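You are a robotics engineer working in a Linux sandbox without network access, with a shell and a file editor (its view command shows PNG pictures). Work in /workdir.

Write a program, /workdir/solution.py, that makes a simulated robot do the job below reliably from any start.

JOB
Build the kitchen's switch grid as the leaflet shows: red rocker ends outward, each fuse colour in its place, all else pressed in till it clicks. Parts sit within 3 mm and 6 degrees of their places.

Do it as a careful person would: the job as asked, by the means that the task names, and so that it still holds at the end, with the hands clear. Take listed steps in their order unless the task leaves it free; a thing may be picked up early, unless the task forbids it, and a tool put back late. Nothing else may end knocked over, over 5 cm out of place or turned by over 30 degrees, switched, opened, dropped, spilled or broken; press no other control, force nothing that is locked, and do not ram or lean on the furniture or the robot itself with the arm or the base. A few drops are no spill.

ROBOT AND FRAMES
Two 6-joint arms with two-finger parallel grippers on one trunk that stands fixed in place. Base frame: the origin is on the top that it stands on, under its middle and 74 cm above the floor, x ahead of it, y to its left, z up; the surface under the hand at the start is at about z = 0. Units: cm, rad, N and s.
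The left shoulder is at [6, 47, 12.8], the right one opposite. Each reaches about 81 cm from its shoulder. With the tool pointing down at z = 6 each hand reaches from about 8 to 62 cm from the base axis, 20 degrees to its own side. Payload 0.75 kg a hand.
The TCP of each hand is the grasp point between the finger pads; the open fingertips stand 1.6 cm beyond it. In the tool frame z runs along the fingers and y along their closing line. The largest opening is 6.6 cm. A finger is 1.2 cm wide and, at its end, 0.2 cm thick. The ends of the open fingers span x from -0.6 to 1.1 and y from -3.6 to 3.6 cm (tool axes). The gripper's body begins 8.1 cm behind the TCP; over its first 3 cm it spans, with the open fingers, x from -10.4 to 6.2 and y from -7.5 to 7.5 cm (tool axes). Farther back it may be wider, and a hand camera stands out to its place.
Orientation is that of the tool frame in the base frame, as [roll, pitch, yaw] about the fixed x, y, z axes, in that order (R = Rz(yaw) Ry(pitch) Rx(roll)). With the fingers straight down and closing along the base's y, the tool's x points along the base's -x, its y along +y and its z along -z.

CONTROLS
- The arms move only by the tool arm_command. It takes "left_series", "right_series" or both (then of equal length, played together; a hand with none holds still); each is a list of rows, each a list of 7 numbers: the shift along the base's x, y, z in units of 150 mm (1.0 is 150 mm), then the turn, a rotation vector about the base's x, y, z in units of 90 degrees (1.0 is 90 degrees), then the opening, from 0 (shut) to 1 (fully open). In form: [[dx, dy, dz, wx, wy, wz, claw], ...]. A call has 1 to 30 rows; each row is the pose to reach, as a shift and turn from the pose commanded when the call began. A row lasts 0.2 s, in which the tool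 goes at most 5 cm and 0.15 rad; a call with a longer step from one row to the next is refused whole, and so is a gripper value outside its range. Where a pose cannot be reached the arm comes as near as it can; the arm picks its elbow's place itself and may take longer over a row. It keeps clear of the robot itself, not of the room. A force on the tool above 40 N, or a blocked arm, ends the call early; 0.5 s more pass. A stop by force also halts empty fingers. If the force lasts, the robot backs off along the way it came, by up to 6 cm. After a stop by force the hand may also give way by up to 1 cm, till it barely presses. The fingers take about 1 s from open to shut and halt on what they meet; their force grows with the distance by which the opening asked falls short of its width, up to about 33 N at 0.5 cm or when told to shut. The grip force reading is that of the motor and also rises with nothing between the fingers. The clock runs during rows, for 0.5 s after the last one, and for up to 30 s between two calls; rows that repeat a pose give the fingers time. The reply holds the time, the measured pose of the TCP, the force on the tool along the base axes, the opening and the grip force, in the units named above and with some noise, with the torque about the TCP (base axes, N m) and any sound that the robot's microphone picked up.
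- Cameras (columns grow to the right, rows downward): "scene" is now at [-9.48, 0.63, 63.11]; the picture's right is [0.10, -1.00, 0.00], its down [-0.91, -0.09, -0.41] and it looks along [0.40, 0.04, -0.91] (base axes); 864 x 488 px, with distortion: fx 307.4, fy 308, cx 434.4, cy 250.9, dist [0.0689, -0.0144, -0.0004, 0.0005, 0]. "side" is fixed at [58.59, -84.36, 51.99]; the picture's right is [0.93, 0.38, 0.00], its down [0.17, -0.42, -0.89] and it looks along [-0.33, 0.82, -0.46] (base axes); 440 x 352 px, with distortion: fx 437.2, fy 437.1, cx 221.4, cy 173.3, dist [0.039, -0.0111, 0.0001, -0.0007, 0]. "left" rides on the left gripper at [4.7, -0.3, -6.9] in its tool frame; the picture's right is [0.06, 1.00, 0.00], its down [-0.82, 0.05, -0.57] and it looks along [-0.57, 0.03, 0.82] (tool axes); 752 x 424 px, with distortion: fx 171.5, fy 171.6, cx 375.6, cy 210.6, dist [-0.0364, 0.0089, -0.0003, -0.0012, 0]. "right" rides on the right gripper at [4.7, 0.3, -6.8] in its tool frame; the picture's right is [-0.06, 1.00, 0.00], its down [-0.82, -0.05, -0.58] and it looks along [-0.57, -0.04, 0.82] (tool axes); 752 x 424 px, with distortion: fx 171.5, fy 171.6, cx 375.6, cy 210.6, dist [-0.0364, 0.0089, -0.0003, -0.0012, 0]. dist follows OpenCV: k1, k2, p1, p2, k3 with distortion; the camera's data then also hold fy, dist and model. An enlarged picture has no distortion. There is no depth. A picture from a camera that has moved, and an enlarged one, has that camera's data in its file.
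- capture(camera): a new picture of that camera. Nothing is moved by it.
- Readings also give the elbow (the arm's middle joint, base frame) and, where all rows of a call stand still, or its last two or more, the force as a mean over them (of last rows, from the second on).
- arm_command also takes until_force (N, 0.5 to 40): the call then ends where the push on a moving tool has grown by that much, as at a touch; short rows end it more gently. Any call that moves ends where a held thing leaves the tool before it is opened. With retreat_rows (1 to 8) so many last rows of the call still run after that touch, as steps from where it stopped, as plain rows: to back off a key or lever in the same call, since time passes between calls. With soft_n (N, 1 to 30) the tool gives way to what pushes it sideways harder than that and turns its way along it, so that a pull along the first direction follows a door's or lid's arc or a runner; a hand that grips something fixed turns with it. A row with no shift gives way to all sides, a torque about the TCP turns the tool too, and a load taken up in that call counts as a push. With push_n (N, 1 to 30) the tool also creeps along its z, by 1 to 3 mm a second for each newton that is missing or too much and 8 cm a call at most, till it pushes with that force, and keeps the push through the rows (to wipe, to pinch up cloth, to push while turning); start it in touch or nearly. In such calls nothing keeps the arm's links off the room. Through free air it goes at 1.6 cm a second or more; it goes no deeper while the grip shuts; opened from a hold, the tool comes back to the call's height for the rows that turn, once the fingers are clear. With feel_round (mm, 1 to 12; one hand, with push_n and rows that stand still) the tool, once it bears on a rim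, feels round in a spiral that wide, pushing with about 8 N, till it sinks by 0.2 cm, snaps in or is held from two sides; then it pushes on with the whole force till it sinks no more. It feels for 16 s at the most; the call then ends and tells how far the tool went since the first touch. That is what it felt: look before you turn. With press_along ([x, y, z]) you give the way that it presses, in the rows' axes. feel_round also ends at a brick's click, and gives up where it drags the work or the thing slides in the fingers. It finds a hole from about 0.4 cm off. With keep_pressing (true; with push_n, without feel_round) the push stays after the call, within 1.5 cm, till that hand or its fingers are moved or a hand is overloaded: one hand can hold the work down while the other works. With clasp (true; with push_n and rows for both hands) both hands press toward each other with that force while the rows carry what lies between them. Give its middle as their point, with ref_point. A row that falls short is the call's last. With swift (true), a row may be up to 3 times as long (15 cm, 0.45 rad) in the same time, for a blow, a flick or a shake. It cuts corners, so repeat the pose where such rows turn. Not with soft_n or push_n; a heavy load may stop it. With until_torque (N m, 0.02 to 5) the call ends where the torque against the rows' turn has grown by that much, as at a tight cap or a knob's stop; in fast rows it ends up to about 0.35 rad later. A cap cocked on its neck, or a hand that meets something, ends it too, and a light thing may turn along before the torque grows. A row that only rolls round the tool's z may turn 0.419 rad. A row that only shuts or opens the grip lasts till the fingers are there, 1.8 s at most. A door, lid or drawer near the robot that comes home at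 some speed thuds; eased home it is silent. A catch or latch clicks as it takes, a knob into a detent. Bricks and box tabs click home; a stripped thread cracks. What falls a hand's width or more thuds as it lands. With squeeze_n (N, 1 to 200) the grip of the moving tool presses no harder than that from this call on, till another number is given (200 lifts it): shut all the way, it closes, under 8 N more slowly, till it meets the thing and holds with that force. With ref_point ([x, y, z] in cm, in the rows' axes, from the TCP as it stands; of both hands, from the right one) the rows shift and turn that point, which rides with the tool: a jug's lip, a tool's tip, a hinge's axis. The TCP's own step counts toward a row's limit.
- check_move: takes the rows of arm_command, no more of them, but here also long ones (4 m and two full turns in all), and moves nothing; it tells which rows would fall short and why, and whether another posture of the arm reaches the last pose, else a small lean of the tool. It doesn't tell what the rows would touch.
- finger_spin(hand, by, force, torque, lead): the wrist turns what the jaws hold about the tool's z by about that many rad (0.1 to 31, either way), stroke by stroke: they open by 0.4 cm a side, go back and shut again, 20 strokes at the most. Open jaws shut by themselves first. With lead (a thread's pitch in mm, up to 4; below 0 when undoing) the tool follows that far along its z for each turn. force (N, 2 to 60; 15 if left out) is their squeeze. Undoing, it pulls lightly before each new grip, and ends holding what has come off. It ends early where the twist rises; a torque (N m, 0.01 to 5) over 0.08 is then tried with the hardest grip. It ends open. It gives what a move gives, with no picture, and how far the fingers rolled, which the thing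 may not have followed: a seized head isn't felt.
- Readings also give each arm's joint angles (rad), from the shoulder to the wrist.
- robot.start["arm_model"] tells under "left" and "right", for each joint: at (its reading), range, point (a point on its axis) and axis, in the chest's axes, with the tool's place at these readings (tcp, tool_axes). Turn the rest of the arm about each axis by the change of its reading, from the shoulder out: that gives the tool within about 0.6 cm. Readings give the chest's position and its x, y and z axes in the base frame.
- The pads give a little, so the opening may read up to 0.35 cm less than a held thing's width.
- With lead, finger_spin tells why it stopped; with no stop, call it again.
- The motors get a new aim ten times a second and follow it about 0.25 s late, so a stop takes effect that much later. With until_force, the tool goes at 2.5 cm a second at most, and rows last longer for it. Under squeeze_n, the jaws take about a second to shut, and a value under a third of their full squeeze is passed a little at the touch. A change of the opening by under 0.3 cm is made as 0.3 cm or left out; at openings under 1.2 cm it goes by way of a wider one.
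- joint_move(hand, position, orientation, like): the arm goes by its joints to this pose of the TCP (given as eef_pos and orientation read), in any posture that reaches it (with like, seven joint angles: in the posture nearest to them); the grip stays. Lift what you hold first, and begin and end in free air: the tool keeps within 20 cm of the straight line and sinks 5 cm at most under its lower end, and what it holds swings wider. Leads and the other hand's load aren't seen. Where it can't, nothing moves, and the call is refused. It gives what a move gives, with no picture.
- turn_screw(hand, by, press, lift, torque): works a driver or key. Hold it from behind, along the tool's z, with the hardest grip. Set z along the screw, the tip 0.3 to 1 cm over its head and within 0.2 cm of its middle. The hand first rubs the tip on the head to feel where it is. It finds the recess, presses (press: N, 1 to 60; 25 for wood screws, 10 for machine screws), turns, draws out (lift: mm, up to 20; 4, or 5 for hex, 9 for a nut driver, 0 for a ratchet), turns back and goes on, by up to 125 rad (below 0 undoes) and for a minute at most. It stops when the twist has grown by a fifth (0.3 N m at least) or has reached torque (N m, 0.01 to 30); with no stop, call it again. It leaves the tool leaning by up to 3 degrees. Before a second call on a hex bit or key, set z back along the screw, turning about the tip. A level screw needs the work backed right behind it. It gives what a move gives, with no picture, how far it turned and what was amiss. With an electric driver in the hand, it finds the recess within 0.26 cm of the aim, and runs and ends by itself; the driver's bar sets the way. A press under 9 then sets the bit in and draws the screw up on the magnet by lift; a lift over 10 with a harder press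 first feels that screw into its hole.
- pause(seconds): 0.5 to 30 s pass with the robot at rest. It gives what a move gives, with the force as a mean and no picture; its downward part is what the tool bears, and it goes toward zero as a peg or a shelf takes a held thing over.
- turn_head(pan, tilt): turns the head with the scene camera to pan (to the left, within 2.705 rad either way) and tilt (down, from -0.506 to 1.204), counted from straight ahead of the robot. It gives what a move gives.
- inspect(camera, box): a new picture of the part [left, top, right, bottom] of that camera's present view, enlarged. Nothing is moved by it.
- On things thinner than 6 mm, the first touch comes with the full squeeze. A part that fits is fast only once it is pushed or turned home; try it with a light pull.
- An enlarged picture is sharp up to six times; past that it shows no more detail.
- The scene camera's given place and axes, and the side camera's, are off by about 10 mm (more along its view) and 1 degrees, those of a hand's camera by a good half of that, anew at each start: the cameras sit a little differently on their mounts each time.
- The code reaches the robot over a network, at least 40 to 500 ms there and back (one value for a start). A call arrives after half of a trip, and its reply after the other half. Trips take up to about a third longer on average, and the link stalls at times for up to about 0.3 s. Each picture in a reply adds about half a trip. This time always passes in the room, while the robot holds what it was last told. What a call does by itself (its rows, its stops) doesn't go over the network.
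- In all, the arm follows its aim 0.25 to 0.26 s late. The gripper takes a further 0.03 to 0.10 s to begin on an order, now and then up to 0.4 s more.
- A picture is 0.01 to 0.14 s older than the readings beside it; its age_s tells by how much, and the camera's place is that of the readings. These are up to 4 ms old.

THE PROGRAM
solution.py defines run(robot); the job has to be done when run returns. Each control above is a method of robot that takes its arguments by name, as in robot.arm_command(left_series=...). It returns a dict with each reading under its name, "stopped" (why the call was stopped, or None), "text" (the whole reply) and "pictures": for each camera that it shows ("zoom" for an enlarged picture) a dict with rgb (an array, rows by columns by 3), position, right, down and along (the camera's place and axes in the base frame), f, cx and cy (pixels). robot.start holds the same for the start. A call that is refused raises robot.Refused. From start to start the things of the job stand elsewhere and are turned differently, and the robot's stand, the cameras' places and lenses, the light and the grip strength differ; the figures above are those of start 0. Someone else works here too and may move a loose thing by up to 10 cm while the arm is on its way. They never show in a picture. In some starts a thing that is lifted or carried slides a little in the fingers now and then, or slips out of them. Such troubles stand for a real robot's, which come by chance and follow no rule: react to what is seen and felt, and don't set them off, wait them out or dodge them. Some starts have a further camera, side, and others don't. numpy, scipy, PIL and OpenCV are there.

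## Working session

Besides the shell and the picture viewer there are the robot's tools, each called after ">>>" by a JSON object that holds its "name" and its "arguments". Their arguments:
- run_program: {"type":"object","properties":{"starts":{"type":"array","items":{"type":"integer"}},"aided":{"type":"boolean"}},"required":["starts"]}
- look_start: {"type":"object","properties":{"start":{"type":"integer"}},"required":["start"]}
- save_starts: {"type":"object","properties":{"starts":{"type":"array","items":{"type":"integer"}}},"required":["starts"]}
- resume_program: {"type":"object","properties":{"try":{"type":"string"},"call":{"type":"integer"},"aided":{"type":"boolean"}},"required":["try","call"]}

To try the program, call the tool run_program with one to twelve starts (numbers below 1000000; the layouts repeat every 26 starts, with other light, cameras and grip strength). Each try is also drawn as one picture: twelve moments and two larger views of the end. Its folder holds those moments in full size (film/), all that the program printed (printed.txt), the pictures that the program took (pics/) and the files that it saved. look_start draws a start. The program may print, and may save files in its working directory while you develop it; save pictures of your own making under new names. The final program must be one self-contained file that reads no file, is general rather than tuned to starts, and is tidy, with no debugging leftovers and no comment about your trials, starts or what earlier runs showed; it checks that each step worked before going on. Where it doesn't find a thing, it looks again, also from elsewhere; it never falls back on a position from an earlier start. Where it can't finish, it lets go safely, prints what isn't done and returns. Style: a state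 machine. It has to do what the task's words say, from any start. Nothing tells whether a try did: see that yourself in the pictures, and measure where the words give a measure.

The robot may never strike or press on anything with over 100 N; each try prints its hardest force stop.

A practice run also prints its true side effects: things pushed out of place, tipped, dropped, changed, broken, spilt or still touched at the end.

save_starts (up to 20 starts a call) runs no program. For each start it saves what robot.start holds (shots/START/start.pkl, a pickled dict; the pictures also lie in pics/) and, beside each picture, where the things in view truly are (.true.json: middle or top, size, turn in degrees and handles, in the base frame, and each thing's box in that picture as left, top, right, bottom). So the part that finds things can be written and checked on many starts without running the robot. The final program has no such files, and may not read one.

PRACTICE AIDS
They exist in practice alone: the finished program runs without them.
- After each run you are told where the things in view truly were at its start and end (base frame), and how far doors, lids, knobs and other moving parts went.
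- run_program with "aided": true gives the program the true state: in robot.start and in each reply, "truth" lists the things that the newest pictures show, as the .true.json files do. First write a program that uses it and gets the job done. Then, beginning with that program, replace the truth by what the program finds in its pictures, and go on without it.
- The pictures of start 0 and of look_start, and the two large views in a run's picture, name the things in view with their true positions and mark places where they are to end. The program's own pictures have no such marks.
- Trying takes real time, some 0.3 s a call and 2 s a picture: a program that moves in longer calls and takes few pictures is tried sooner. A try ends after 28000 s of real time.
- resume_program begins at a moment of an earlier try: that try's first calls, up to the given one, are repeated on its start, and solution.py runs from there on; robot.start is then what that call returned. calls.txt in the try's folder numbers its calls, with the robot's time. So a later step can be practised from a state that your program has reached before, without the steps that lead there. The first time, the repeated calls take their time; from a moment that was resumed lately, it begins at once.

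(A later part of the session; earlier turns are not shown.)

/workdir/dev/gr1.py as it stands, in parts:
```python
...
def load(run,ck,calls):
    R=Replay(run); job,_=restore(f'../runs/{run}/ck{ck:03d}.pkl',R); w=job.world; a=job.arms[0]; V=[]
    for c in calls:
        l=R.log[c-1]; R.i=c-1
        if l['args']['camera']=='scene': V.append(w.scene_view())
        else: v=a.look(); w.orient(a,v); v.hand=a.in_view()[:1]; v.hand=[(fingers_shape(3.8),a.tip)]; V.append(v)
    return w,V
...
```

```bash
cd /workdir; cat src/h_plan.py; cat dev/lib.py dev/full.py dev/sum.py dev/build.py dev/head.txt
```

```text
# ---------------------------------------------------------------- planning

DOWN = np.diag([-1.0, 1.0, -1.0])
HOVER = 2.8     # how far behind a grip the hand stops to look
EASY = 3.0      # for a plan that costs less, no better one is sought


def pointing_down(x, y, z, yaw=0.0, slant=0.0):
    return pose((x, y, z), rot(EZ * yaw) @ rot(EY * slant) @ DOWN)


class Grip:
    """The pose of the finger tips in a part's frame; seats tells whether the part can be put in like this."""

    def __init__(self, T, width, room, cost, seats, rough=False):
        self.T, self.width, self.opening = T, width, round(min(width + room, 6.6), 2)
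        self.cost, self.seats, self.rough = cost, seats, rough


def fan(middle, line, width, room, widest, cost=0.0, depths=()):
    """Grips about one closing line: the y axis turned by a rotation vector. Without depths the tips stay over the middle, and the grips can seat the part."""
    grips = []
    for slant, flip in itertools.product(np.radians(np.arange(-widest, widest + 1, 7)), (0, np.pi)):
        R = rot(line) @ rot(EY * slant) @ DOWN @ rot(EZ * flip)
        if not depths:
            grips.append(Grip(pose(middle + R[:, 2] * (0.3, 0.3, 0) + EZ * 0.5 * abs(np.sin(slant)), R),
                              width, room, cost + 2.5 * slant ** 2 + abs(slant), True))
        grips += [Grip(pose(middle + depth * R[:, 2], R), width, room, cost + 2 * (depths[0] - depth), False) for depth in depths]
    return grips


@functools.lru_cache(maxsize=None)
def grips_for(kind):
    along, across, upright = 0 * EZ, EZ * np.pi / 2, EX * np.pi / 2
    if kind in ('switch', 'holder'):
        bezel, height = (3.4, 3.8) if kind == 'switch' else (2.55, 3.58)
        return (fan((0, 0, 0.5), along, bezel, min(1.3, 4.4 - bezel), 35) + fan((0, 0, 0.12), along, 4.6, 1.3, 140, 0, (0.75, 0.4))
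                + fan((0, 0, 0.75), along, bezel, 1.2, 63, 0.6, (0.25,)) + fan((0, 0, 0.12), across, 2.5, 1.3, 140, 0.5, (0.75,))
                + fan((0, 0, height / 2 - 2.4), upright, height, 1.3, 182, 0.5, (0.6, 0.2)))
    if kind in FUSES:
        return (fan((0, 0, 0.17), along, 2.0, 1.2, 35) + fan((0, 0, 0.17), across, 1.4, 1.1, 21, 0.4)
                + fan((0, 0, 0.45), along, 2.0, 1.2, 140, 0, (0.45, 0.3, 0.15)) + fan((0, 0, 0.45), across, 1.4, 1.2, 140, 0.3, (0.55, 0.3))
                + fan((0, 0, -0.9), upright, 3.6, 1.2, 182, 0.8, (0.35,)))
    if kind == 'grommet':
        lines = np.outer(np.arange(8) * np.pi / 8, EZ)
        return ([grip for line in lines for grip in fan((0, 0, 0.3), line, 2.6, 1.2, 14) + fan((0, 0, 0.45), line, 2.6, 1.2, 182, 0, (0.5, 0.25, 0.05))]
                + fan((0, 0, 0.15), upright, 1.5, 1.3, 182, 0.5, (0.5,)))
    if kind == 'frame':
        places = [((x, 0), along, 2.1) for x in COLUMNS]
        places += [((x, y), across, 3.3) for x in COLUMNS[1:3] for y in (-4.0, -2.2, 2.2, 4.0)]
        return [grip for place, line, width in places for grip in fan((*place, -0.72), line, width, 1.3, 28, 0.15 * np.hypot(*place))]
    places = [((x, 2.3), across, 3.36) for x in COLUMNS[1:3]] + [((x, 2.3), across, 2.08) for x in (-6.36, 6.36)]
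    places += [((x, 6.13), along, 2.54) for x in COLUMNS]
    return [grip for place, line, width in places for grip in fan((*place, -0.4), line, width, 1.2, 28, 0.15 * np.hypot(*place))]


def pinches(part):
    """Rough grips from about above, good only for taking a part out of a tight place."""
    corners, grips = apply(part.T, part.shape.corners), []
    lines = [np.arctan2(axis[1], axis[0]) for axis in part.T[:3, :3].T if abs(axis[2]) < 0.6]
    for line, askew, slant, roll, flip, depth in itertools.product(
            lines, (-0.25, 0, 0.25), (-0.6, -0.3, 0, 0.3, 0.6), (-0.25, 0, 0.25), (0, np.pi), (0.45, 0.1, -0.25)):
        R = rot(EZ * (line + askew - np.pi / 2)) @ rot(EY * slant) @ rot(EX * roll) @ DOWN @ rot(EZ * flip)
        span = (corners - part.middle) @ R[:, 1]
        T = pose(part.middle + R @ (0, (span.max() + span.min()) / 2, depth), R)
        cost = 3 * (abs(askew) + abs(roll) + 0.45 - depth) + abs(slant)
        grips.append(Grip(inv(part.T) @ T, round(np.ptp(span), 1), 0.8, cost, False, rough=True))
    return grips


@functools.lru_cache(maxsize=None)
def finger_points(opening):
    points = []
    for side, back in itertools.product((-1, 1), (0, 0.35, 0.7, 1.2, 1.8, 2.6, 3.8, 5.2, 6.6)):
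        xs = np.linspace(-0.5 - 0.372 * back, 0.5 + 0.19 * back + 0.5 * (back > 6), 3)
        points += [(x, side * (opening / 2 + y), -back) for x in xs for y in (0.107 * back, min(0.17 + 0.473 * back, 2.9))]
    return np.array(points)


# Points on the gripper's rail, its two cameras and the wrist, in the tip frame.
BODY = np.array([(x, y, -back) for x, backs, width in (
    (2.5, (9.2, 12.5), 7.7), (-2.5, (9.2, 12.5), 7.7), (4.9, (8.5,), 1), (6.0, (9.8,), 1), (-4.2, (9.8,), 2.4), (-7.3, (11.5,), 2.4),
    (-10.7, (10.6,), 2.4), (-11.6, (14.5,), 2.4), (4, (15, 18, 22), 3.5), (-4, (18, 22), 3.5))
    for back in backs for y in np.linspace(-width, width, 2 + int(width / 1.6))])
BARE = Relief([])


def headroom(relief, tips, points, margin):
    """For each tip pose: the least height of some points of the hand over what lies within a margin of them."""
    placed = points @ np.swapaxes(tips[..., :3, :3], -1, -2) + tips[..., None, :3, 3]
    return (placed[..., 2] - relief.at(placed, margin)).min(-1)


def awkwardness(arm, relief, tips, opening, lift, daring=0.0):
    """A cost for each tip pose: infinite where the hand cannot be there or that much higher."""
    cost = np.full(len(tips), np.inf)
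    k = np.flatnonzero(arm.can_reach(tips) & arm.can_reach(raised(tips, lift)) & (tips[:, 2, 2] < -0.42))
    k = k[headroom(relief, tips[k], BODY, 1.5 - daring) > 0.9 - daring]
    k = k[headroom(relief, tips[k], finger_points(opening), 0.125 - daring / 4) > 0.02 - daring / 4]
    good = tips[k]
    cost[k] = (0.8 * (headroom(relief, good, finger_points(opening), 0.5) < 0)
               + 0.6 * np.clip(2.5 - headroom(relief, good, BODY, 2.0), 0, 2)
               + 0.4 * ~arm.can_reach(raised(good, lift), 0.08) + 0.3 * ~arm.can_reach(raised(good, lift), 0.2)
               + 0.03 * arm.calibration.rough_angles(good)[:, 5] ** 2 + 0.5 * (1 + good[:, 2, 2]) + np.abs(good[:, 2, 1]))
    return cost


class Plan:
    """An arm takes a part with a grip, and brings it to a seat or else sets it down; goal is the part's pose there."""

    def __init__(self, cost, arm, part, grip, goal, seat=None):
        self.cost, self.arm, self.part, self.grip, self.goal, self.seat = cost, arm, part, grip, goal, seat


def cheapest(plans):
    return min(filter(None, plans), key=lambda plan: plan.cost, default=None)


class Planner:
    """Finds the easiest way to get a part into a seat, or nearer to that; daring narrows the margins."""

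    def __init__(self, world, arms, part, daring=0.0):
        self.world, self.arms, self.part, self.daring = world, arms, part, daring
        self.relief = world.relief(part)
        self.seatings = sorted((way for arm in arms for way in self.ways_in(arm, grips_for(part.kind))), key=lambda plan: plan.cost)

    def costs(self, arm, grips, T, picking):
        """The cost of each grip on the part at this pose, as it is taken there or let go."""
        cost = np.zeros(len(grips))
        for opening in {grip.opening for grip in grips}:
            k = [k for k, grip in enumerate(grips) if grip.opening == opening]
            tips = T @ np.array([grips[j].T for j in k])
            cost[k] = awkwardness(arm, self.relief, tips, opening if picking else grips[k[0]].width + 0.5, 4.0, self.daring)
            if picking:
                hovers = backed(tips, HOVER)
                clear = (arm.can_reach(hovers, -0.03) & (headroom(self.relief, hovers, BODY, 1.0) > 0.5)
                         & (headroom(self.relief, hovers, finger_points(opening), 0.5 - self.daring / 2) > 0.3)
                         & (headroom(self.relief, backed(tips, HOVER / 2), finger_points(opening), 0) > 0))
                cost[k] += np.where(clear, 0, np.inf)
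        return cost

    def pickings(self, grips, hovering):
        """The cost of each pair of arm and grip that can take the part where it is."""
        costs = {(arm, grip): cost + self.world.shunned(self.part.T @ grip.T) for arm in self.arms
                 for grip, cost in zip(grips, self.costs(arm, grips, self.part.T, True)) if cost < np.inf}
        for arm, grip in costs if hovering else ():
            costs[arm, grip] += 0 if arm is hovering and hovers_at(arm, self.part.T @ grip.T) else 1
        return costs

    def ways_in(self, arm, grips):
        grips, ways = [grip for grip in grips if grip.seats], []
        for seat in self.world.seats(False):
            short = seat.depth + 0.3 if seat.kind == 'plate' else 0.05
            for T in self.world.housing.T @ seat.poses if seat.kind == self.part.kind else ():
                costs = zip(grips, self.costs(arm, grips, raised(T, short), False))
                ways += [Plan(cost + grip.cost, arm, self.part, grip, T, seat) for grip, cost in costs if cost < np.inf]
        return ways

    def direct(self, pickings, seatings):
        due = self.world.open_seats()
        return cheapest(Plan(way.cost + pickings[way.arm, way.grip], way.arm, self.part, way.grip, way.goal, way.seat)
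                        for way in seatings if (way.arm, way.grip) in pickings and way.seat in due)

    def spots(self):
        """Level, roomy places on the table, with a cost for each."""
        points = np.array(list(itertools.product(np.arange(11, 46, 2.0), np.arange(-42, 43, 2.0), [0.0])))
        points[:, 2] = self.relief.at(points)
        room = 2.8 if family_of(self.part.kind) == 'module' else 2.0
        flat = (self.relief.at(points, room) - self.relief.at(points, -room) < 0.05) & (points[:, 2] < BOARD_TOP + 0.05)
        flat &= (self.relief.at(points, room + 1.0) < points[:, 2] + 1.3) & (Relief([], self.world.barred).at(points, 4) == 0)
        points = points[flat]
        crowded = sum(self.relief.at(points, room + more) > points[:, 2] + 1.3 for more in (3, 6))
        return points, 0.4 * crowded + 0.01 * np.linalg.norm(points - self.part.middle, axis=1)

    def stance(self, R):
        """The part's pose on a level top at the origin."""
        return pose((0, 0, -(self.part.shape.corners @ R[2]).min()), R)

    def strain(self, R, grips):
        """A cost for each grip on the part in a stance: infinite where the hand would meet the table."""
        tips = self.stance(R) @ np.array([grip.T for grip in grips]).reshape(-1, 4, 4)
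        fingers = [headroom(BARE, tip, finger_points(grip.opening), 0) for tip, grip in zip(tips, grips)]
        clear = (np.abs(tips[:, 2, 1]) < 0.4) & (headroom(BARE, tips, BODY, 0) > 0.95 - self.daring) & (np.array(fingers) > 0.05)
        return np.where(clear, 0.5 * (1 + tips[:, 2, 2]) + 2 * np.abs(tips[:, 2, 1]), np.inf)

    def setting_down(self, pickings, turns, penalty):
        """The easiest way to put the part elsewhere in one of some stances, such that the work can go on from there."""
        options = sorted(((grip.cost + grip.seats + cost + strain, k, arm, grip) for k, R in enumerate(turns)
                          for ((arm, grip), cost), strain in zip(pickings.items(), self.strain(R, [grip for _, grip in pickings]))
                          if strain < np.inf), key=lambda option: option[0])
        places, best = functools.lru_cache(lambda k: self.places(turns[k])), None
        for cost, k, arm, grip in options[:24]:
            if best is None or penalty + cost + places(k)[1].min(initial=np.inf) < best.cost:
                goals, later = places(k)
                total = penalty + cost + later + awkwardness(arm, self.relief, goals @ grip.T, grip.opening, 5.0, self.daring)
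                if total.min(initial=np.inf) < (np.inf if best is None else best.cost):
                    best = Plan(total.min(), arm, self.part, grip, goals[total.argmin()])
        return best

    def places(self, R):
        """Poses of the part in a stance on the table, and the cost of going on from each."""
        points, spot_cost = self.spots()
        goals = poses(points[:, None], spin(2, np.arange(18) * np.pi / 9)).reshape(-1, 4, 4) @ self.stance(R)
        later = [cost + awkwardness(arm, self.relief, goals @ grip.T, grip.opening, 5.0, self.daring) for cost, arm, grip in self.sequels(R)]
        cost = np.repeat(spot_cost, 18) + np.min(later, 0, initial=np.inf)
        return goals[cost < np.inf], cost[cost < np.inf]

    def sequels(self, R):
        """A few ways to take the part from a stance and seat it or turn it further up, as (cost, arm, grip)."""
        if R[2, 2] > 0.99:
            costs = {(way.arm, way.grip): way.cost for way in self.seatings[::-1]}
            return sorted(((cost, *pair) for pair, cost in costs.items()), key=lambda way: way[0])[:6]
        grips = grips_for(self.part.kind)
        costs = self.strain(R, grips) + np.min([self.strain(S, grips) for S in self.righted(R)[:2]], 0) + [grip.cost for grip in grips]
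        return [(costs[k], arm, grips[k]) for k in np.argsort(costs)[:2] for arm in self.arms]

    def righted(self, R):
        """The stances that come next on the way to standing upright."""
        spins = (0, 8, *range(1, 8), *range(9, 16)) if self.part.kind == 'grommet' else (0, 8)
        return [np.eye(3)] if R[2, 2] > -0.15 else [rot(EY * np.pi / 2) @ rot(EZ * k * np.pi / 8) for k in spins]

    def detour(self, pickings):
        """Stands the part up, or else lays it on its side, or else only takes it out into the open."""
        T = self.part.T
        return (self.setting_down(pickings, [np.eye(3)], 2) or self.setting_down(pickings, self.righted(T), 5)
                or self.setting_down(pickings, [toppled(self.part.kind, T)], 7))

    def best(self, hovering=None):
        """hovering is the arm that is over the part already, if one is."""
        pickings = self.pickings(grips_for(self.part.kind), hovering)
        plan = self.direct(pickings, self.seatings)
        if self.part.kind in World.LARGE or (plan and plan.cost < EASY):
            return plan
        return (cheapest([plan, self.detour(pickings)])
                or self.setting_down(self.pickings(pinches(self.part), hovering), [toppled(self.part.kind, self.part.T)], 8))

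    def onward(self, arm, grip):
        """The way on for the part, which the arm holds like this."""
        pickings = {(arm, grip): 0.0}
        plan = self.direct(pickings, self.ways_in(arm, [grip]))
        return plan if plan or self.part.kind in World.LARGE else self.detour(pickings)


def hovers_at(arm, goal):
    distance, angle = gap(arm.tip, backed(goal, HOVER))
    return distance < 1.6 and angle < 0.3


def easiest(arms, relief, point, distance, yaws, opening):
    """An arm and a pose of its tips that points at a point from this distance and from about above."""
    turns = np.array([rot(EZ * yaw) @ rot(EY * slant) @ DOWN for yaw in yaws for slant in (0, -0.2, 0.2, -0.4, 0.4, -0.6, 0.6)])
    tips = backed(poses(point, turns), distance)
    costs = np.array([awkwardness(arm, relief, raised(tips, 0.9), opening, 2.0, 0.5) + 2 * np.abs(tips[:, 2, 0]) for arm in arms])
    if costs.min() == np.inf:
        return None, None
    row, column = np.unravel_index(costs.argmin(), costs.shape)
    return arms[row], tips[column]


def hand_points(arm):
    """Points on the hand and on what it holds."""
    held = [] if arm.held is None else [apply(arm.held.T, arm.held.shape.edges[0][::5])]
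    return np.vstack([finger_points(round(arm.width, 1))[::2], BODY, *held])


def beside(arm, relief, T):
    """A pose of the tips to one side of this one, from which the camera sees past a large thing in the hand."""
    shifts = [(*(T[:2, :2] @ rot(EZ * angle)[:2, 1] * 11), 0.6) for angle in (0, np.pi, 0.6, -0.6, np.pi + 0.6, np.pi - 0.6)]
    tips = poses(T[:3, 3] + shifts, T[:3, :3])
    return tips[np.argmax(2 * (headroom(relief, tips, hand_points(arm), 2.5) > 1) + 2 * arm.can_reach(tips) + arm.can_reach(tips, 0.1))]


def climb(arm, T, height):
    """Tip poses that lead up from a pose to a height: straight up, and aside only where the joints demand it."""
    if height < T[2, 3] + 0.3:
        return []
    steps = np.array([raised(T, rise) for rise in np.linspace(0.3, height - T[2, 3], 30)])
    straight = list(steps[np.logical_and.accumulate(arm.can_reach(steps, -0.04))][-1:])
    if straight and straight[0][2, 3] > height - 0.01:
        return straight
    outward = unit((T[:3, 3] - arm.chain.shoulder) * (1, 1, 0))
    options = poses(steps[-1, :3, 3] + np.outer(sorted(np.arange(-12, 12.1, 0.5), key=abs), outward), T[:3, :3])
    return straight + list(options[arm.can_reach(options, -0.03)][:1])


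def way_to(arm, relief, goal):
    """Tip poses that lead from where the arm is to the goal, high enough over everything."""
    start, points = arm.tip, hand_points(arm)
    for margin, detour, height in itertools.product((1.5, 0.5), ([], [pointing_down(27, 22 * arm.side, 22)]), range(4, 23, 2)):
        up, down = [start, *climb(arm, start, height)], [goal, *climb(arm, goal, height)]
        q = arm.calibration.rough_angles(np.array([up[-1], *detour, down[-1]]))
        tips = np.array([arm.calibration.tip(angles) for a, b in zip(q, q[1:]) for angles in np.linspace(a, b, 30)])
        if headroom(relief, tips, points, margin).min() > 1.7:
            return [*up[1:], *detour, *down[::-1]]
    return [*climb(arm, start, 16), *climb(arm, goal, 16)[::-1], goal]
"""loads src/*.py into one namespace for experiments"""
import gzip,glob,sys,os,json,pickle,time
sys.path.insert(0,'/workdir/dev')
for _f in sorted(glob.glob('/workdir/src/*.py')):
    exec(compile(open(_f).read(),_f,'exec'),globals())
from mont import mont
def campose(p): return pose(p['position'],Rotation.from_matrix(np.array([p['right'],p['down'],p['along']]).T).as_matrix())
def toolpose(s,h): return pose(s[h+'_eef_pos'],Rotation.from_euler('xyz',s[h+'_orientation']).as_matrix())
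def views(run,tags=None):
    d=pickle.load(open(f'/workdir/runs/{run}/log.pkl','rb')); out=[]
    cast={c:colour_cast(p['rgb']) for c,p in d['start']['pictures'].items()}
    for i,l in enumerate(d['log']):
        if l['name']=='inspect' and (tags is None or l['tag'] in tags):
            p=l['reply']['pictures']['zoom']; c=l['args']['camera']; v=View(p,campose(p),cast[c]); v.cam=c; v.tag=l['tag']; v.state=l['state']; v.n=i; v.read=v.T.copy(); out.append(v)
    return d['start'],out
def truth(n):
    out={}
    for f in glob.glob(f'/workdir/shots/{n}/pics/*.true.json'):
        for t in json.load(open(f))['things']: out[(t['name'],*t['centre'])]=t
    return list(out.values())
def draw(v,placed,others=(),scale=1,crop=None,im=None,col=(255,0,255)):
    if im is None: im=cv2.resize(v.rgb[:,:,::-1],None,fx=scale,fy=scale,interpolation=cv2.INTER_CUBIC)
    if not placed: return im
    uv=(v.pixels(Outline(v,placed,others,5000).points)+0.5)*scale-0.5
    for u in uv: cv2.circle(im,tuple((u*16).astype(int).tolist()),10,col,-1,cv2.LINE_AA,4)
    if crop and len(uv): im=cv2.getRectSubPix(im,crop,tuple(((uv.min(0)+uv.max(0))/2).tolist()))
    return im
def bundle(build,par,vs,free,reaches=(5,3,3,2),prior=0.3):
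    """vs: list of [view,T,extra]; build(par,extra)->Shape.  Views sharing the same list object for T share the pose."""
    par=dict(par); p0=dict(par); nf=len(free)
    keys=[]; [keys.append(id(x[1])) for x in vs if id(x[1]) not in keys]
    for reach in reaches:
        M=[]
        for v,Tb,ex in vs:
            T=Tb[0]; S=build(par,ex); o=Outline(v,[(S,T)],(),3000); found,across,worth=o.search(v,np.eye(4),reach); P=apply(inv(T),o.points)
            raw=lambda Sh: np.array([[s.corners[a],s.corners[b]] for s in Sh.solids for a,b,_,_ in s.edges])
            E=raw(S); L=E[:,1]-E[:,0]; t=(((P[:,None]-E[None,:,0])*L).sum(2)/(L*L).sum(1).clip(1e-9)).clip(0,1)
            e=np.linalg.norm(E[None,:,0]+t[...,None]*L-P[:,None],axis=2).argmin(1); t=t[np.arange(len(P)),e][:,None]; D=[]
            for k in free:
                q=dict(par); q[k]+=1e-3; dE=(raw(build(q,ex))-E)/1e-3; D.append(dE[e,0]*(1-t)+dE[e,1]*t)
            planes=across@v.T[:3,:2].T-((found-v.centre)/v.f*across).sum(1)[:,None]*v.T[:3,2]
            M.append((P,np.array(D).reshape(nf,len(P),3),planes,worth))
        x=np.zeros(nf)
        for it in range(4):
            H=np.eye(nf+6*len(keys))*1e-3; b=np.zeros(len(H)); R=[]; done=set()
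            for (v,Tb,ex),(P,D,planes,worth) in zip(vs,M):
                T=Tb[0]; j=keys.index(id(Tb)); W=apply(T,P+np.tensordot(x,D,1)); eye=v.T[:3,3]
                G=planes*(v.f/((W-eye)@v.T[:3,2]))[:,None]; r=-(G*(W-eye)).sum(1)
                J=np.c_[((D@T[:3,:3].T)*G).sum(2).T,G,np.cross(W-T[:3,3],G)]
                w=worth/(1+(r/max(0.6,reach/(1.2+it)))**2)**2
                ix=np.r_[:nf,nf+6*j:nf+6*j+6]; H[np.ix_(ix,ix)]+=J.T@(J*w[:,None]); b[ix]+=J.T@(w*r); R.append(float((worth*np.exp(-r*r/2)).mean()))
                if len(Tb)>1 and j not in done:
                    done.add(j); s=slice(nf+6*j,nf+6*j+6); I=np.diag(1/np.square(Tb[2])); H[s,s]+=I; b[s]+=I@offset(Tb[1],T)
            H[:nf,:nf]+=np.eye(nf)/prior**2; b[:nf]+=(np.array([p0[k]-par[k] for k in free])-x)/prior**2
            d=np.linalg.solve(H,b); x+=d[:nf]; done=set()
            for v,Tb,ex in vs:
                j=keys.index(id(Tb))
                if j not in done: Tb[0]=nudged(Tb[0],d[nf+6*j:nf+6*j+6]); done.add(j)
        for k,dx in zip(free,x): par[k]+=dx
    sd=np.sqrt(np.diag(np.linalg.inv(H)))[:nf]
    print(' '.join(f'{k}={par[k]:.3f}({s:.3f})' for k,s in zip(free,sd)),'| sup',np.round(R,2)[:24])
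    return par
np.set_printoptions(precision=3,suppress=True,linewidth=200)
class Logged:
    """wraps the robot and keeps calls and replies (without the pixels)"""
    def __init__(s,robot): s._r=robot; s.start=robot.start; s.Refused=robot.Refused; s.log=[]; s.t=robot.start.get('time_s',0)
    def __getattr__(s,name):
        def call(**k):
            r=getattr(s._r,name)(**k); q=dict(r); s.t=r.get('time_s',s.t)
            if r.get('pictures'): q['pictures']={c:{**p,'rgb':cv2.imencode('.png',p['rgb'],[cv2.IMWRITE_PNG_COMPRESSION,1])[1]} for c,p in r['pictures'].items()}
            s.log.append(dict(name=name,args=k,reply=q)); return r
        return call
    def save(s): pickle.dump(dict(start=s.start,log=s.log),open('log.pkl','wb'))
class End(BaseException): pass
class Replay:
    class Refused(Exception): pass
    def __init__(s,run):
        d=pickle.load(open(f'/workdir/runs/{run}/log.pkl','rb')); s.start=d['start']; s.log=d['log']; s.i=0; s.t=0
    def __getattr__(s,name):
        def call(**k):
            if s.i>=len(s.log): raise End('log ends')
            l=s.log[s.i]
            if l['name']!=name: raise End(f'call {s.i}: {name} but log has {l["name"]}')
            s.i+=1; r=dict(l['reply']); s.t=r.get('time_s',s.t)
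            if r.get('pictures'): r['pictures']={c:{**p,'rgb':cv2.imdecode(p['rgb'],1)} for c,p in r['pictures'].items()}
            return r
        return call
DEV=dict(n=0,robot=None,pics=True)
def dev_picture(view,placed,others,tag):
    if DEV['pics']:
        DEV['n']+=1; cv2.imwrite('d%03d_%s.jpg'%(getattr(DEV['robot'],'count',DEV['n']),tag),draw(view,placed,others))
def dev_plan(p):
    tip=p.part.T@p.grip.T; end=p.goal@p.grip.T; a=lambda T:np.degrees(np.arccos(min(1,-T[2,2])))*np.sign(-T[2,0]+1e-9)
    print('  PLAN',p.arm.hand,p.part.kind,p.part.middle.round(1),'tilt %d'%np.degrees(lean(p.part.T)),'w%.1f slant %d -> %d'%(p.grip.width,a(tip),a(end)),'seat' if p.seat else 'spot',p.goal[:3,3].round(1),'cost %.1f'%p.cost)
Logged.count=property(lambda s:len(s.log)+s.__dict__.get('base',0))
def checkpoint(job,state,robot):
    hs=[job,job.world,*job.arms]
    for h in hs: h.robot=None
    with gzip.open('ck%03d.pkl'%robot.count,'wb',1) as f: pickle.dump((job,state.__name__),f)
    for h in hs: h.robot=robot
def restore(path,robot):
    job,name=pickle.load((gzip.open if open(path,'rb').read(2)==b'\x1f\x8b' else open)(path,'rb'))
    for h in [job,job.world,*job.arms]: h.robot=robot
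    if job.plan and hasattr(job.plan.grip,'T'):
        same=[g for g in grips_for(job.plan.part.kind) if np.allclose(g.T,job.plan.grip.T)]
        if same: job.plan.grip=same[0]
    return job,getattr(job,name)
NAME={'switch module':'switch','fuse holder':'holder','cable grommet':'grommet','fuse carrier':'fuse'}
class Pics:
    def __init__(s,pics): s.pics=list(pics)
    def inspect(s,**k): return {'pictures':{'zoom':s.pics.pop(0)}}
def cached(n):
    d=pickle.load(open(f'/workdir/dev/cache/{n:02d}.pkl','rb')); w=d['job'].world; w.barred=w.barred.astype(np.float32); w.backdrop=w.backdrop.astype(np.float32)
    w.misses,w.fumbles,w.loose=[],[],[]; w.stands=[(STAND,raised(w.large[k].T,-w.LARGE[k][0])) for k in ('frame','plate')]
    for t in w.large.values(): t.sure=False
    w.robot=Pics(d['pics']); tr=d['truth']; sh=w.housing.middle-[t['centre'] for t in tr if 'housing' in t['name']][0]; sh[2]=0
    order=iter(['brown','red','brown','black']); out=[]
    for t in tr:
        if t['name'] in NAME:
            k=NAME[t['name']]; out.append(dict(t,kind=k if k!='fuse' else next(order)+' fuse',c=t['centre']+sh))
    return d['job'],[View(p,w.camera,w.cast) for p in d['pics']],out

def dev_trouble(e):
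    import traceback
    print('TROUBLE',type(e).__name__)
    if not isinstance(e,Trouble): traceback.print_exc(file=sys.stdout); DEV['bugs']=DEV.get('bugs',0)+1
def dev_run(robot,job=None,state=None,until=lambda job,state:False,tmax=1500,every=('choose','line_up','lay_plate','recover')):
    cv2.setNumThreads(1); t0=robot.t
    try:
        if job is None: job=Job(robot); state=job.begin
        while state and robot.t-t0<tmax and DEV.get('bugs',0)<4 and not until(job,state):
            print(f'[{robot.count} {robot.t:.0f}s cpu{time.process_time():.0f}] {state.__name__}')
            if state.__name__ in every: checkpoint(job,state,robot)
            state=job.step(state)
        if not state: job.finish()
    finally: robot.save(); print(' \n'*900)
    return job
import sys; sys.path.insert(0,'/workdir/dev')
from lib import *
def run(robot):
    robot=DEV['robot']=Logged(robot); dev_run(robot)
# one line per state sequence + troubles
import sys,re
for run in sys.argv[1:]:
    L=open(f'/workdir/runs/{run}/printed.txt').read().split('\n'); print('==',run); line=''
    for i,l in enumerate(L):
        m=re.match(r'\[(\d+) (\d+)s cpu\d+\] (\w+)',l)
        if m:
            s=m[3]
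            if s=='choose': print(line); line=f'{m[1]} {m[2]}s'
            else: line+=' '+dict(approach='A',grasp='G',line_up='L',insert='I',push_home='P',set_down='D',recover='REC').get(s,s)
        elif l.startswith('  PLAN'): w=l.split(); line+='('+w[1][0]+' '+w[2]+' t'+re.search(r'tilt (\d+)',l)[1]+' '+re.search(r'(w\S+) slant (\S+) -> (\S+)',l).expand(r'\1 \2>\3')+')'
        elif l.startswith('    peck') and ' 2.0 ' in l: line+='.'
        elif l.startswith('    felt'): line+='f'
        elif 'heard: snap' in l: line+='*'
        elif l.startswith('TROUBLE'): line+=' <'+L[i-1][:60]+'>'
        elif l.startswith('    width'):
            w=l.split()
            if not -0.4<float(w[1])-float(w[3])<0.3: line+='w'+w[1]
    print(line)
# concatenates src/*.py without the dev lines
import glob,sys
text=''.join(open(f).read() for f in sorted(glob.glob('/workdir/src/*.py')))
text='\n'.join(l for l in text.split('\n') if not l.endswith('# dev'))
head=open('/workdir/dev/head.txt').read()
open(sys.argv[1] if len(sys.argv)>1 else '/workdir/solution.py','w').write(head+text)
"""Builds the switch grid: grommets, frame, switches, fuse holders, fuse carriers and cover plate, in this order.

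Everything is found by fitting its shape to pictures. A planner picks arm and grip, and stands a part up on the
table first where it cannot be put in as it lies. The state machine is the class Job, at the end of the file."""
```

```bash
cd /workdir; python dev/sum.py 014_start54 | cut -c1-420; python - <<'E'
import pickle
d=pickle.load(open('runs/014_start54/log.pkl','rb'))
print(len(d['log']))
for l in d['log'][40:44]:
    print(l['name'], list(l['reply'].keys()))
    t=l['reply'].get('truth')
    if t: print(str(t)[:1500])
E
```

```text
== 014_start54
 begin calibrate
31 51s A(l grommet t0 w2.6 0>0) G L replan(l grommet t0 w2.6 -23>-23) L replan(l grommet t0 w2.6 0>0) L I.. P*
55 79s A(l grommet t0 w2.6 0>0) G L I...f P*
79 122s A(l frame t0 w2.1 0>0) G L <line_up: the left arm was stopped: stopped in row 8 (left ha> REC
100 138s A(l frame t0 w2.1 0>0) G L I. P*
118 177s A(l switch t96 w4.6 -37>63) G D replan(l switch t95 w4.6 -37>63) D
130 194s A(l switch t0 w3.4 0>0) G L replan(l switch t0 w3.4 16>16) L replan(l switch t0 w3.4 2>1) L replan(l switch t0 w3.4 18>18) L replan(l switch t0 w3.4 2>2) L replan(l switch t0 w3.4 2>2) D
150 220s A(l switch t0 w3.4 0>0)(l switch t0 w3.4 0>0) G L I. P*
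166 238s A(l switch t119 w4.6 -14>14) G D
176 253s A(l switch t90 w4.6 -27>63) G D replan(l switch t86 w4.6 -23>63) D replan(l switch t86 w4.6 -23>63) D
190 272s A(l switch t0 w3.4 0>0)(l switch t0 w3.4 0>0) G L replan(l switch t0 w3.4 25>24) L replan(l switch t0 w3.4 11>10) L I.. P*
212 297s A(l switch t109 w3.8 19>-13) G D
222 310s A(l switch t90 w3.4 55>-35) G L replan(l switch t86 w3.4 58>-27) L I. P check_seat
243 334s A(l switch t0 w3.4 0>0) <approach: the switch is not where it was> REC
256 343s A(l switch t86 w4.6 -2>-2) G D
266 371s A(l switch t86 w3.4 51>-34) G L <line_up: the left arm was stopped: stopped in row 1 (left ha> REC replan(l switch t85 w3.4 50>-34) L replan(l switch t85 w3.4 62>-23) L <line_up: the left arm was stopped: stopped in row 1 (left ha> REC replan(l switch t85 w3.4 62>-23) L <line_up: the left arm was stopped: stopped in row 1 (left ha> REC replan(l switch t85 w3.4 62>-23) L replan(l switch t85 w3.4 61>-24) D
326 436s A(l switch t0 w3.4 0>0) G L replan(l switch t0 w3.4 26>26) L replan(l switch t0 w3.4 13>12) L replan(l switch t0 w3.4 29>29) L replan(l switch t0 w3.4 16>16) L replan(l switch t0 w3.4 16>16) D
351 467s A(l switch t0 w3.4 0>0) G L replan(l switch t0 w3.4 21>21) L replan(l switch t0 w3.4 -1>-1) L replan(l switch t0 w3.4 20>20) L replan(l switch t0 w3.4 1>1) L replan(l switch t0 w3.4 1>1) D
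375 495s A(l switch t0 w3.4 0>0) G L replan(l switch t0 w3.4 26>25) L replan(l switch t0 w3.4 3>3) L replan(l switch t0 w3.4 19>19) L replan(l switch t0 w3.4 3>3) L replan(l switch t0 w3.4 3>3) D
399 522s A(l switch t0 w3.4 0>0) G L replan(l switch t0 w3.4 18>18) L replan(l switch t0 w3.4 2>2) L replan(l switch t0 w3.4 24>24) L replan(l switch t0 w3.4 0>0) L replan(l switch t0 w3.4 0>0) D
423 550s A(l switch t0 w3.4 0>0) G L replan(l switch t0 w3.4 24>24) L replan(l switch t0 w3.4 2>2) L replan(l switch t0 w3.4 20>20) L replan(l switch t0 w3.4 0>-1) L replan(l switch t0 w3.4 0>-1) D
445 575s A(l switch t0 w3.4 0>0)(l switch t0 w3.4 0>0) G L replan(l switch t0 w3.4 27>27) L replan(l switch t0 w3.4 3>3) L replan(l switch t0 w3.4 17>17) L replan(l switch t0 w3.4 1>1) L replan(l switch t0 w3.4 1>1) D
469 604s A(l switch t0 w3.4 0>0)(l switch t0 w3.4 0>0) G L replan(l switch t0 w3.4 17>17) L replan(l switch t0 w3.4 34>34) L replan(l switch t0 w3.4 2>1) L replan(l switch t0 w3.4 18>18) L replan(l switch t0 w3.4 18>18) D
499 637s A(l switch t0 w3.4 0>0) G L replan(l switch t0 w3.4 19>18) L replan(l switch t0 w3.4 1>1) L replan(l switch t0 w3.4 23>23) L replan(l switch t0 w3.4 3>3) L replan(l switch t0 w3.4 3>3) D
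521 664s A(l switch t0 w3.4 0>0) G L replan(l switch t0 w3.4 21>21) L replan(l switch t0 w3.4 4>4) L replan(l switch t0 w3.4 27>27) L replan(l switch t0 w3.4 11>10) L replan(l switch t0 w3.4 11>10) D
549 695s A(l switch t0 w3.4 0>0) G L replan(l switch t0 w3.4 28>28) L replan(l switch t0 w3.4 12>12) L replan(l switch t0 w3.4 31>31) L replan(l switch t0 w3.4 4>3) L replan(l switch t0 w3.4 4>3) D
573 724s A(l switch t0 w3.4 0>0) G L replan(l switch t0 w3.4 31>31) L replan(l switch t0 w3.4 11>10) L I. P*
597 750s A(r switch t0 w3.4 6>7)
600 756s A(r switch t0 w3.4 6>7)
602 758s A(r switch t80 w3.4 45>-35)
605 764s A(r switch t84 w3.4 -41>49)
607 768s search
610 773s A(r switch t87 w2.5 -38>49) <approach: the switch is not where it was> REC
625 789s search
627 802s A(l switch t87 w2.5 -24>63)(l switch t87 w2.5 -31>56) G
632 812s A(l switch t87 w2.5 -31>56)(l switch t97 w4.6 -34>63) G D
643 829s A(l switch t0 w3.4 0>0) Gw3.92
649 837s A(l switch t0 w3.4 0>0) G L I.. P*
669 863s A(r holder t0 w2.5 0>0) G L I. P*
684 882s A(r holder t0 w2.5 0>0) G L I. P*
699 898s A(r holder t79 w4.6 37>-42)(r holder t80 w4.6 38>-42) G D
709 913s A(r holder t0 w2.5 0>0) G L I.. P*
726 931s A(r holder t85 w4.6 -36>56) G D
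736 946s A(r holder t0 w2.5 7>7) G L I. P*
750 963s A(r brown t0 w1.4 0>0) G L replan(r brown t0 w1.4 0>0) D
762 981s A(r brown t0 w2.0 0>0)(r brown t15 w2.0 15>0) G L replan(r brown t15 w2.0 31>16) D
774 997s A(r brown t0 w2.0 0>0) G L I.. P check_seat press check_seat press check_seat
813 1039s A(r brown t0 w2.0 0>0) G L I. P check_seat press check_seat press check_seat
845 1074s A(r red t85 w2.0 43>-42) G
850 1081s A(r red t85 w2.0 -36>49) G
856 1090s A(r red t85 w2.0 -22>63) G
861 1097s A(r red t86 w2.0 44>-42) G
867 1106s A(r red t85 w2.0 -36>49) G
872 1114s A(r red t85 w2.0 -22>63) G
878 1129s A(r red t85 w2.0 43>-42) G
884 1139s A(r red t85 w2.0 -36>49) G
889 1147s A(r red t85 w2.0 -22>63) G
894 1153s A(r red t86 w2.0 44>-42) G
900 1162s A(r red t85 w2.0 -36>49) G
906 1172s A(r red t85 w2.0 -22>63) G
911 1178s A(r red t86 w2.0 44>-42) G
917 1188s A(r red t85 w2.0 -36>49) G
922 1196s A(r red t85 w2.0 -22>63) G
928 1211s A(r red t85 w2.0 -36>49) G
933 1218s A(r red t85 w2.0 43>-42) G
939 1228s A(r red t85 w2.0 -22>63) G D
952 1247s A(r red t0 w2.0 0>0) G L I.. P check_seat
976 1272s A(r red t0 w2.0 0>0) G L I. P check_seat press check_seat
1000 1298s A(r red t0 w2.0 0>0) Gw2.45
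1006 1306s A(r red t4 w2.0 9>14)(r red t3 w2.0 10>7) G L I.. P check_seat press check_seat
1035 1338s A(r red t0 w2.0 7>7) G L replan(r red t3 w2.0 10>8) D
1049 1355s A(r red t0 w2.0 0>0) G L I. P check_seat
1072 1378s A(r black t179 w2.0 -40>49) A(r black t31 w2.0 -25>7) A(r black t13 w2.0 15>7)(r black t0 w2.0 7>7) G L I. P check_seat press check_seat press check_seat
1112 1426s A(r plate t0 w3.4 -6>-7) G L lay_plate check_seat press*
1136 1472s
1137
arm_command ['stopped', 'text', 'time_s', 'left_eef_pos', 'left_orientation', 'left_ft_force', 'left_moment', 'left_grip_width', 'left_gripper_force', 'left_joint angles', 'left_elbow', 'right_eef_pos', 'right_orientation', 'right_ft_force', 'right_moment', 'right_grip_width', 'right_gripper_force', 'right_joint angles', 'right_elbow', "left joints allow a turn about the tool's z of", 'chest position', 'chest axes', 'head pan, tilt', 'truth', 'pictures']
[{'name': 'switch housing', 'centre': [26.0, -1.0, 3.4], 'size': [18.0, 18.0, 6.7], 'yaw': 63.0, 'tilt': 0, 'foot_top_z': [0.0, 6.7]}, {'name': 'fuse carrier', 'centre': [23.3, -16.1, 3.0], 'size': [1.4, 2.0, 3.6], 'yaw': 37.0, 'tilt': 0, 'foot_top_z': [1.2, 4.8]}, {'name': 'fuse carrier', 'centre': [15.6, -26.4, 0.6], 'size': [1.4, 2.0, 3.6], 'yaw': 26.0, 'tilt': 86, 'foot_top_z': [-0.2, 1.5]}, {'name': 'fuse carrier', 'centre': [21.1, -37.8, 3.0], 'size': [1.4, 2.0, 3.6], 'yaw': -53.0, 'tilt': 0, 'foot_top_z': [1.2, 4.8]}, {'name': 'fuse carrier', 'centre': [26.1, -33.7, 3.0], 'size': [1.4, 2.0, 3.6], 'yaw': -160.0, 'tilt': 0, 'foot_top_z': [1.2, 4.8]}, {'name': 'cable grommet', 'centre': [27.6, 2.0, 8.0], 'size': [2.6, 2.6, 1.5], 'yaw': 109.0, 'tilt': 24, 'foot_top_z': [6.6, 9.4]}, {'name': 'cable grommet', 'centre': [28.8, 27.3, 2.0], 'size': [2.6, 2.6, 1.5], 'yaw': 106.0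, 'tilt': 0, 'foot_top_z': [1.2, 2.7]}, {'name': 'grid frame', 'centre': [40.5, 24.5, 2.5], 'size': [13.9, 13.9, 0.8], 'yaw': -90.0, 'tilt': 0, 'foot_top_z': [2.1, 2.9]}, {'name': 'switch module', 'centre': [21.6, 15.2, 2.4], 'size': [2.5, 4.6, 3.9], 'yaw': 58.0, 'tilt': 86, 'foot_top_z': [1.0, 3.8]}, {'name': 'fuse holder', 'centre': [35.3, -40.2, 2.0], 'size': [2.5, 4.6, 3.6], 'yaw': -99.0, 'tilt': 84, 'foot_top_z': [-0.2, 4.2]}, {'name': 'switch module', 'centre': [41.6, 11.3, 1.6], 'size': [2.5, 4.6, 3.9], 'yaw': -94.0, 'tilt': 119, 'foot_top_z': [-0.4, 3.7]}, {'name': 'fuse holder', 'centre': [29.4, 
inspect ['stopped', 'text', '1.25 times; it has an f, cx and cy of its own', 'truth', 'pictures']
[{'name': 'switch housing', 'centre': [26.0, -1.0, 3.4], 'size': [18.0, 18.0, 6.7], 'yaw': 63.0, 'tilt': 0, 'foot_top_z': [0.0, 6.7]}, {'name': 'fuse carrier', 'centre': [23.3, -16.1, 3.0], 'size': [1.4, 2.0, 3.6], 'yaw': 37.0, 'tilt': 0, 'foot_top_z': [1.2, 4.8]}, {'name': 'fuse carrier', 'centre': [15.6, -26.4, 0.6], 'size': [1.4, 2.0, 3.6], 'yaw': 26.0, 'tilt': 86, 'foot_top_z': [-0.2, 1.5]}, {'name': 'fuse carrier', 'centre': [21.1, -37.8, 3.0], 'size': [1.4, 2.0, 3.6], 'yaw': -53.0, 'tilt': 0, 'foot_top_z': [1.2, 4.8]}, {'name': 'fuse carrier', 'centre': [26.1, -33.7, 3.0], 'size': [1.4, 2.0, 3.6], 'yaw': -160.0, 'tilt': 0, 'foot_top_z': [1.2, 4.8]}, {'name': 'cable grommet', 'centre': [27.6, 2.0, 8.0], 'size': [2.6, 2.6, 1.5], 'yaw': 109.0, 'tilt': 24, 'foot_top_z': [6.6, 9.4]}, {'name': 'cable grommet', 'centre': [28.8, 27.3, 2.0], 'size': [2.6, 2.6, 1.5], 'yaw': 106.0, 'tilt': 0, 'foot_top_z': [1.2, 2.7]}, {'name': 'grid frame', 'centre': [40.5, 24.5, 2.5], 'size': [13.9, 13.9, 0.8], 'yaw': -90.0, 'tilt': 0, 'foot_top_z': [2.1, 2.9]}, {'name': 'switch module', 'centre':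 [21.6, 15.2, 2.4], 'size': [2.5, 4.6, 3.9], 'yaw': 58.0, 'tilt': 86, 'foot_top_z': [1.0, 3.8]}, {'name': 'fuse holder', 'centre': [35.3, -40.2, 2.0], 'size': [2.5, 4.6, 3.6], 'yaw': -99.0, 'tilt': 84, 'foot_top_z': [-0.2, 4.2]}, {'name': 'switch module', 'centre': [41.6, 11.3, 1.6], 'size': [2.5, 4.6, 3.9], 'yaw': -94.0, 'tilt': 119, 'foot_top_z': [-0.4, 3.7]}, {'name': 'fuse holder', 'centre': [29.4, 
arm_command ['stopped', 'text', 'time_s', 'left_eef_pos', 'left_orientation', 'left_ft_force', 'left_moment', 'left_grip_width', 'left_gripper_force', 'left_joint angles', 'left_elbow', 'right_eef_pos', 'right_orientation', 'right_ft_force', 'right_moment', 'right_grip_width', 'right_gripper_force', 'right_joint angles', 'right_elbow', "left joints allow a turn about the tool's z of", 'chest position', 'chest axes', 'head pan, tilt', 'truth', 'pictures']
[{'name': 'switch housing', 'centre': [26.0, -1.0, 3.4], 'size': [18.0, 18.0, 6.7], 'yaw': 63.0, 'tilt': 0, 'foot_top_z': [0.0, 6.7]}, {'name': 'fuse carrier', 'centre': [23.3, -16.1, 3.0], 'size': [1.4, 2.0, 3.6], 'yaw': 37.0, 'tilt': 0, 'foot_top_z': [1.2, 4.8]}, {'name': 'fuse carrier', 'centre': [15.6, -26.4, 0.6], 'size': [1.4, 2.0, 3.6], 'yaw': 26.0, 'tilt': 86, 'foot_top_z': [-0.2, 1.5]}, {'name': 'fuse carrier', 'centre': [21.1, -37.8, 3.0], 'size': [1.4, 2.0, 3.6], 'yaw': -53.0, 'tilt': 0, 'foot_top_z': [1.2, 4.8]}, {'name': 'fuse carrier', 'centre': [26.1, -33.7, 3.0], 'size': [1.4, 2.0, 3.6], 'yaw': -160.0, 'tilt': 0, 'foot_top_z': [1.2, 4.8]}, {'name': 'cable grommet', 'centre': [27.5, 2.1, 3.0], 'size': [2.6, 2.6, 1.5], 'yaw': 110.0, 'tilt': 24, 'foot_top_z': [1.6, 4.5]}, {'name': 'cable grommet', 'centre': [28.8, 27.3, 2.0], 'size': [2.6, 2.6, 1.5], 'yaw': 106.0, 'tilt': 0, 'foot_top_z': [1.2, 2.7]}, {'name':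 'grid frame', 'centre': [40.5, 24.5, 2.5], 'size': [13.9, 13.9, 0.8], 'yaw': -90.0, 'tilt': 0, 'foot_top_z': [2.1, 2.9]}, {'name': 'switch module', 'centre': [21.6, 15.2, 2.4], 'size': [2.5, 4.6, 3.9], 'yaw': 58.0, 'tilt': 86, 'foot_top_z': [1.0, 3.8]}, {'name': 'fuse holder', 'centre': [35.3, -40.2, 2.0], 'size': [2.5, 4.6, 3.6], 'yaw': -99.0, 'tilt': 84, 'foot_top_z': [-0.2, 4.2]}, {'name': 'switch module', 'centre': [41.6, 11.3, 1.6], 'size': [2.5, 4.6, 3.9], 'yaw': -94.0, 'tilt': 119, 'foot_top_z': [-0.4, 3.7]}, {'name': 'fuse holder', 'centre': [29.4, 
inspect ['stopped', 'text', '1.26 times; it has an f, cx and cy of its own', 'truth', 'pictures']
[{'name': 'switch housing', 'centre': [26.0, -1.0, 3.4], 'size': [18.0, 18.0, 6.7], 'yaw': 63.0, 'tilt': 0, 'foot_top_z': [0.0, 6.7]}, {'name': 'fuse carrier', 'centre': [23.3, -16.1, 3.0], 'size': [1.4, 2.0, 3.6], 'yaw': 37.0, 'tilt': 0, 'foot_top_z': [1.2, 4.8]}, {'name': 'fuse carrier', 'centre': [15.6, -26.4, 0.6], 'size': [1.4, 2.0, 3.6], 'yaw': 26.0, 'tilt': 86, 'foot_top_z': [-0.2, 1.5]}, {'name': 'fuse carrier', 'centre': [21.1, -37.8, 3.0], 'size': [1.4, 2.0, 3.6], 'yaw': -53.0, 'tilt': 0, 'foot_top_z': [1.2, 4.8]}, {'name': 'fuse carrier', 'centre': [26.1, -33.7, 3.0], 'size': [1.4, 2.0, 3.6], 'yaw': -160.0, 'tilt': 0, 'foot_top_z': [1.2, 4.8]}, {'name': 'cable grommet', 'centre': [27.5, 2.1, 3.0], 'size': [2.6, 2.6, 1.5], 'yaw': 110.0, 'tilt': 24, 'foot_top_z': [1.5, 4.4]}, {'name': 'cable grommet', 'centre': [28.8, 27.3, 2.0], 'size': [2.6, 2.6, 1.5], 'yaw': 106.0, 'tilt': 0, 'foot_top_z': [1.2, 2.7]}, {'name': 'grid frame', 'centre': [40.5, 24.5, 2.5], 'size': [13.9, 13.9, 0.8], 'yaw': -90.0, 'tilt': 0, 'foot_top_z': [2.1, 2.9]}, {'name': 'switch module', 'centre': [21.6, 15.2, 2.4], 'size': [2.5, 4.6, 3.9],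 'yaw': 58.0, 'tilt': 86, 'foot_top_z': [1.0, 3.8]}, {'name': 'fuse holder', 'centre': [35.3, -40.2, 2.0], 'size': [2.5, 4.6, 3.6], 'yaw': -99.0, 'tilt': 84, 'foot_top_z': [-0.2, 4.2]}, {'name': 'switch module', 'centre': [41.6, 11.3, 1.6], 'size': [2.5, 4.6, 3.9], 'yaw': -94.0, 'tilt': 119, 'foot_top_z': [-0.4, 3.7]}, {'name': 'fuse holder', 'centre': [29.4, 
```

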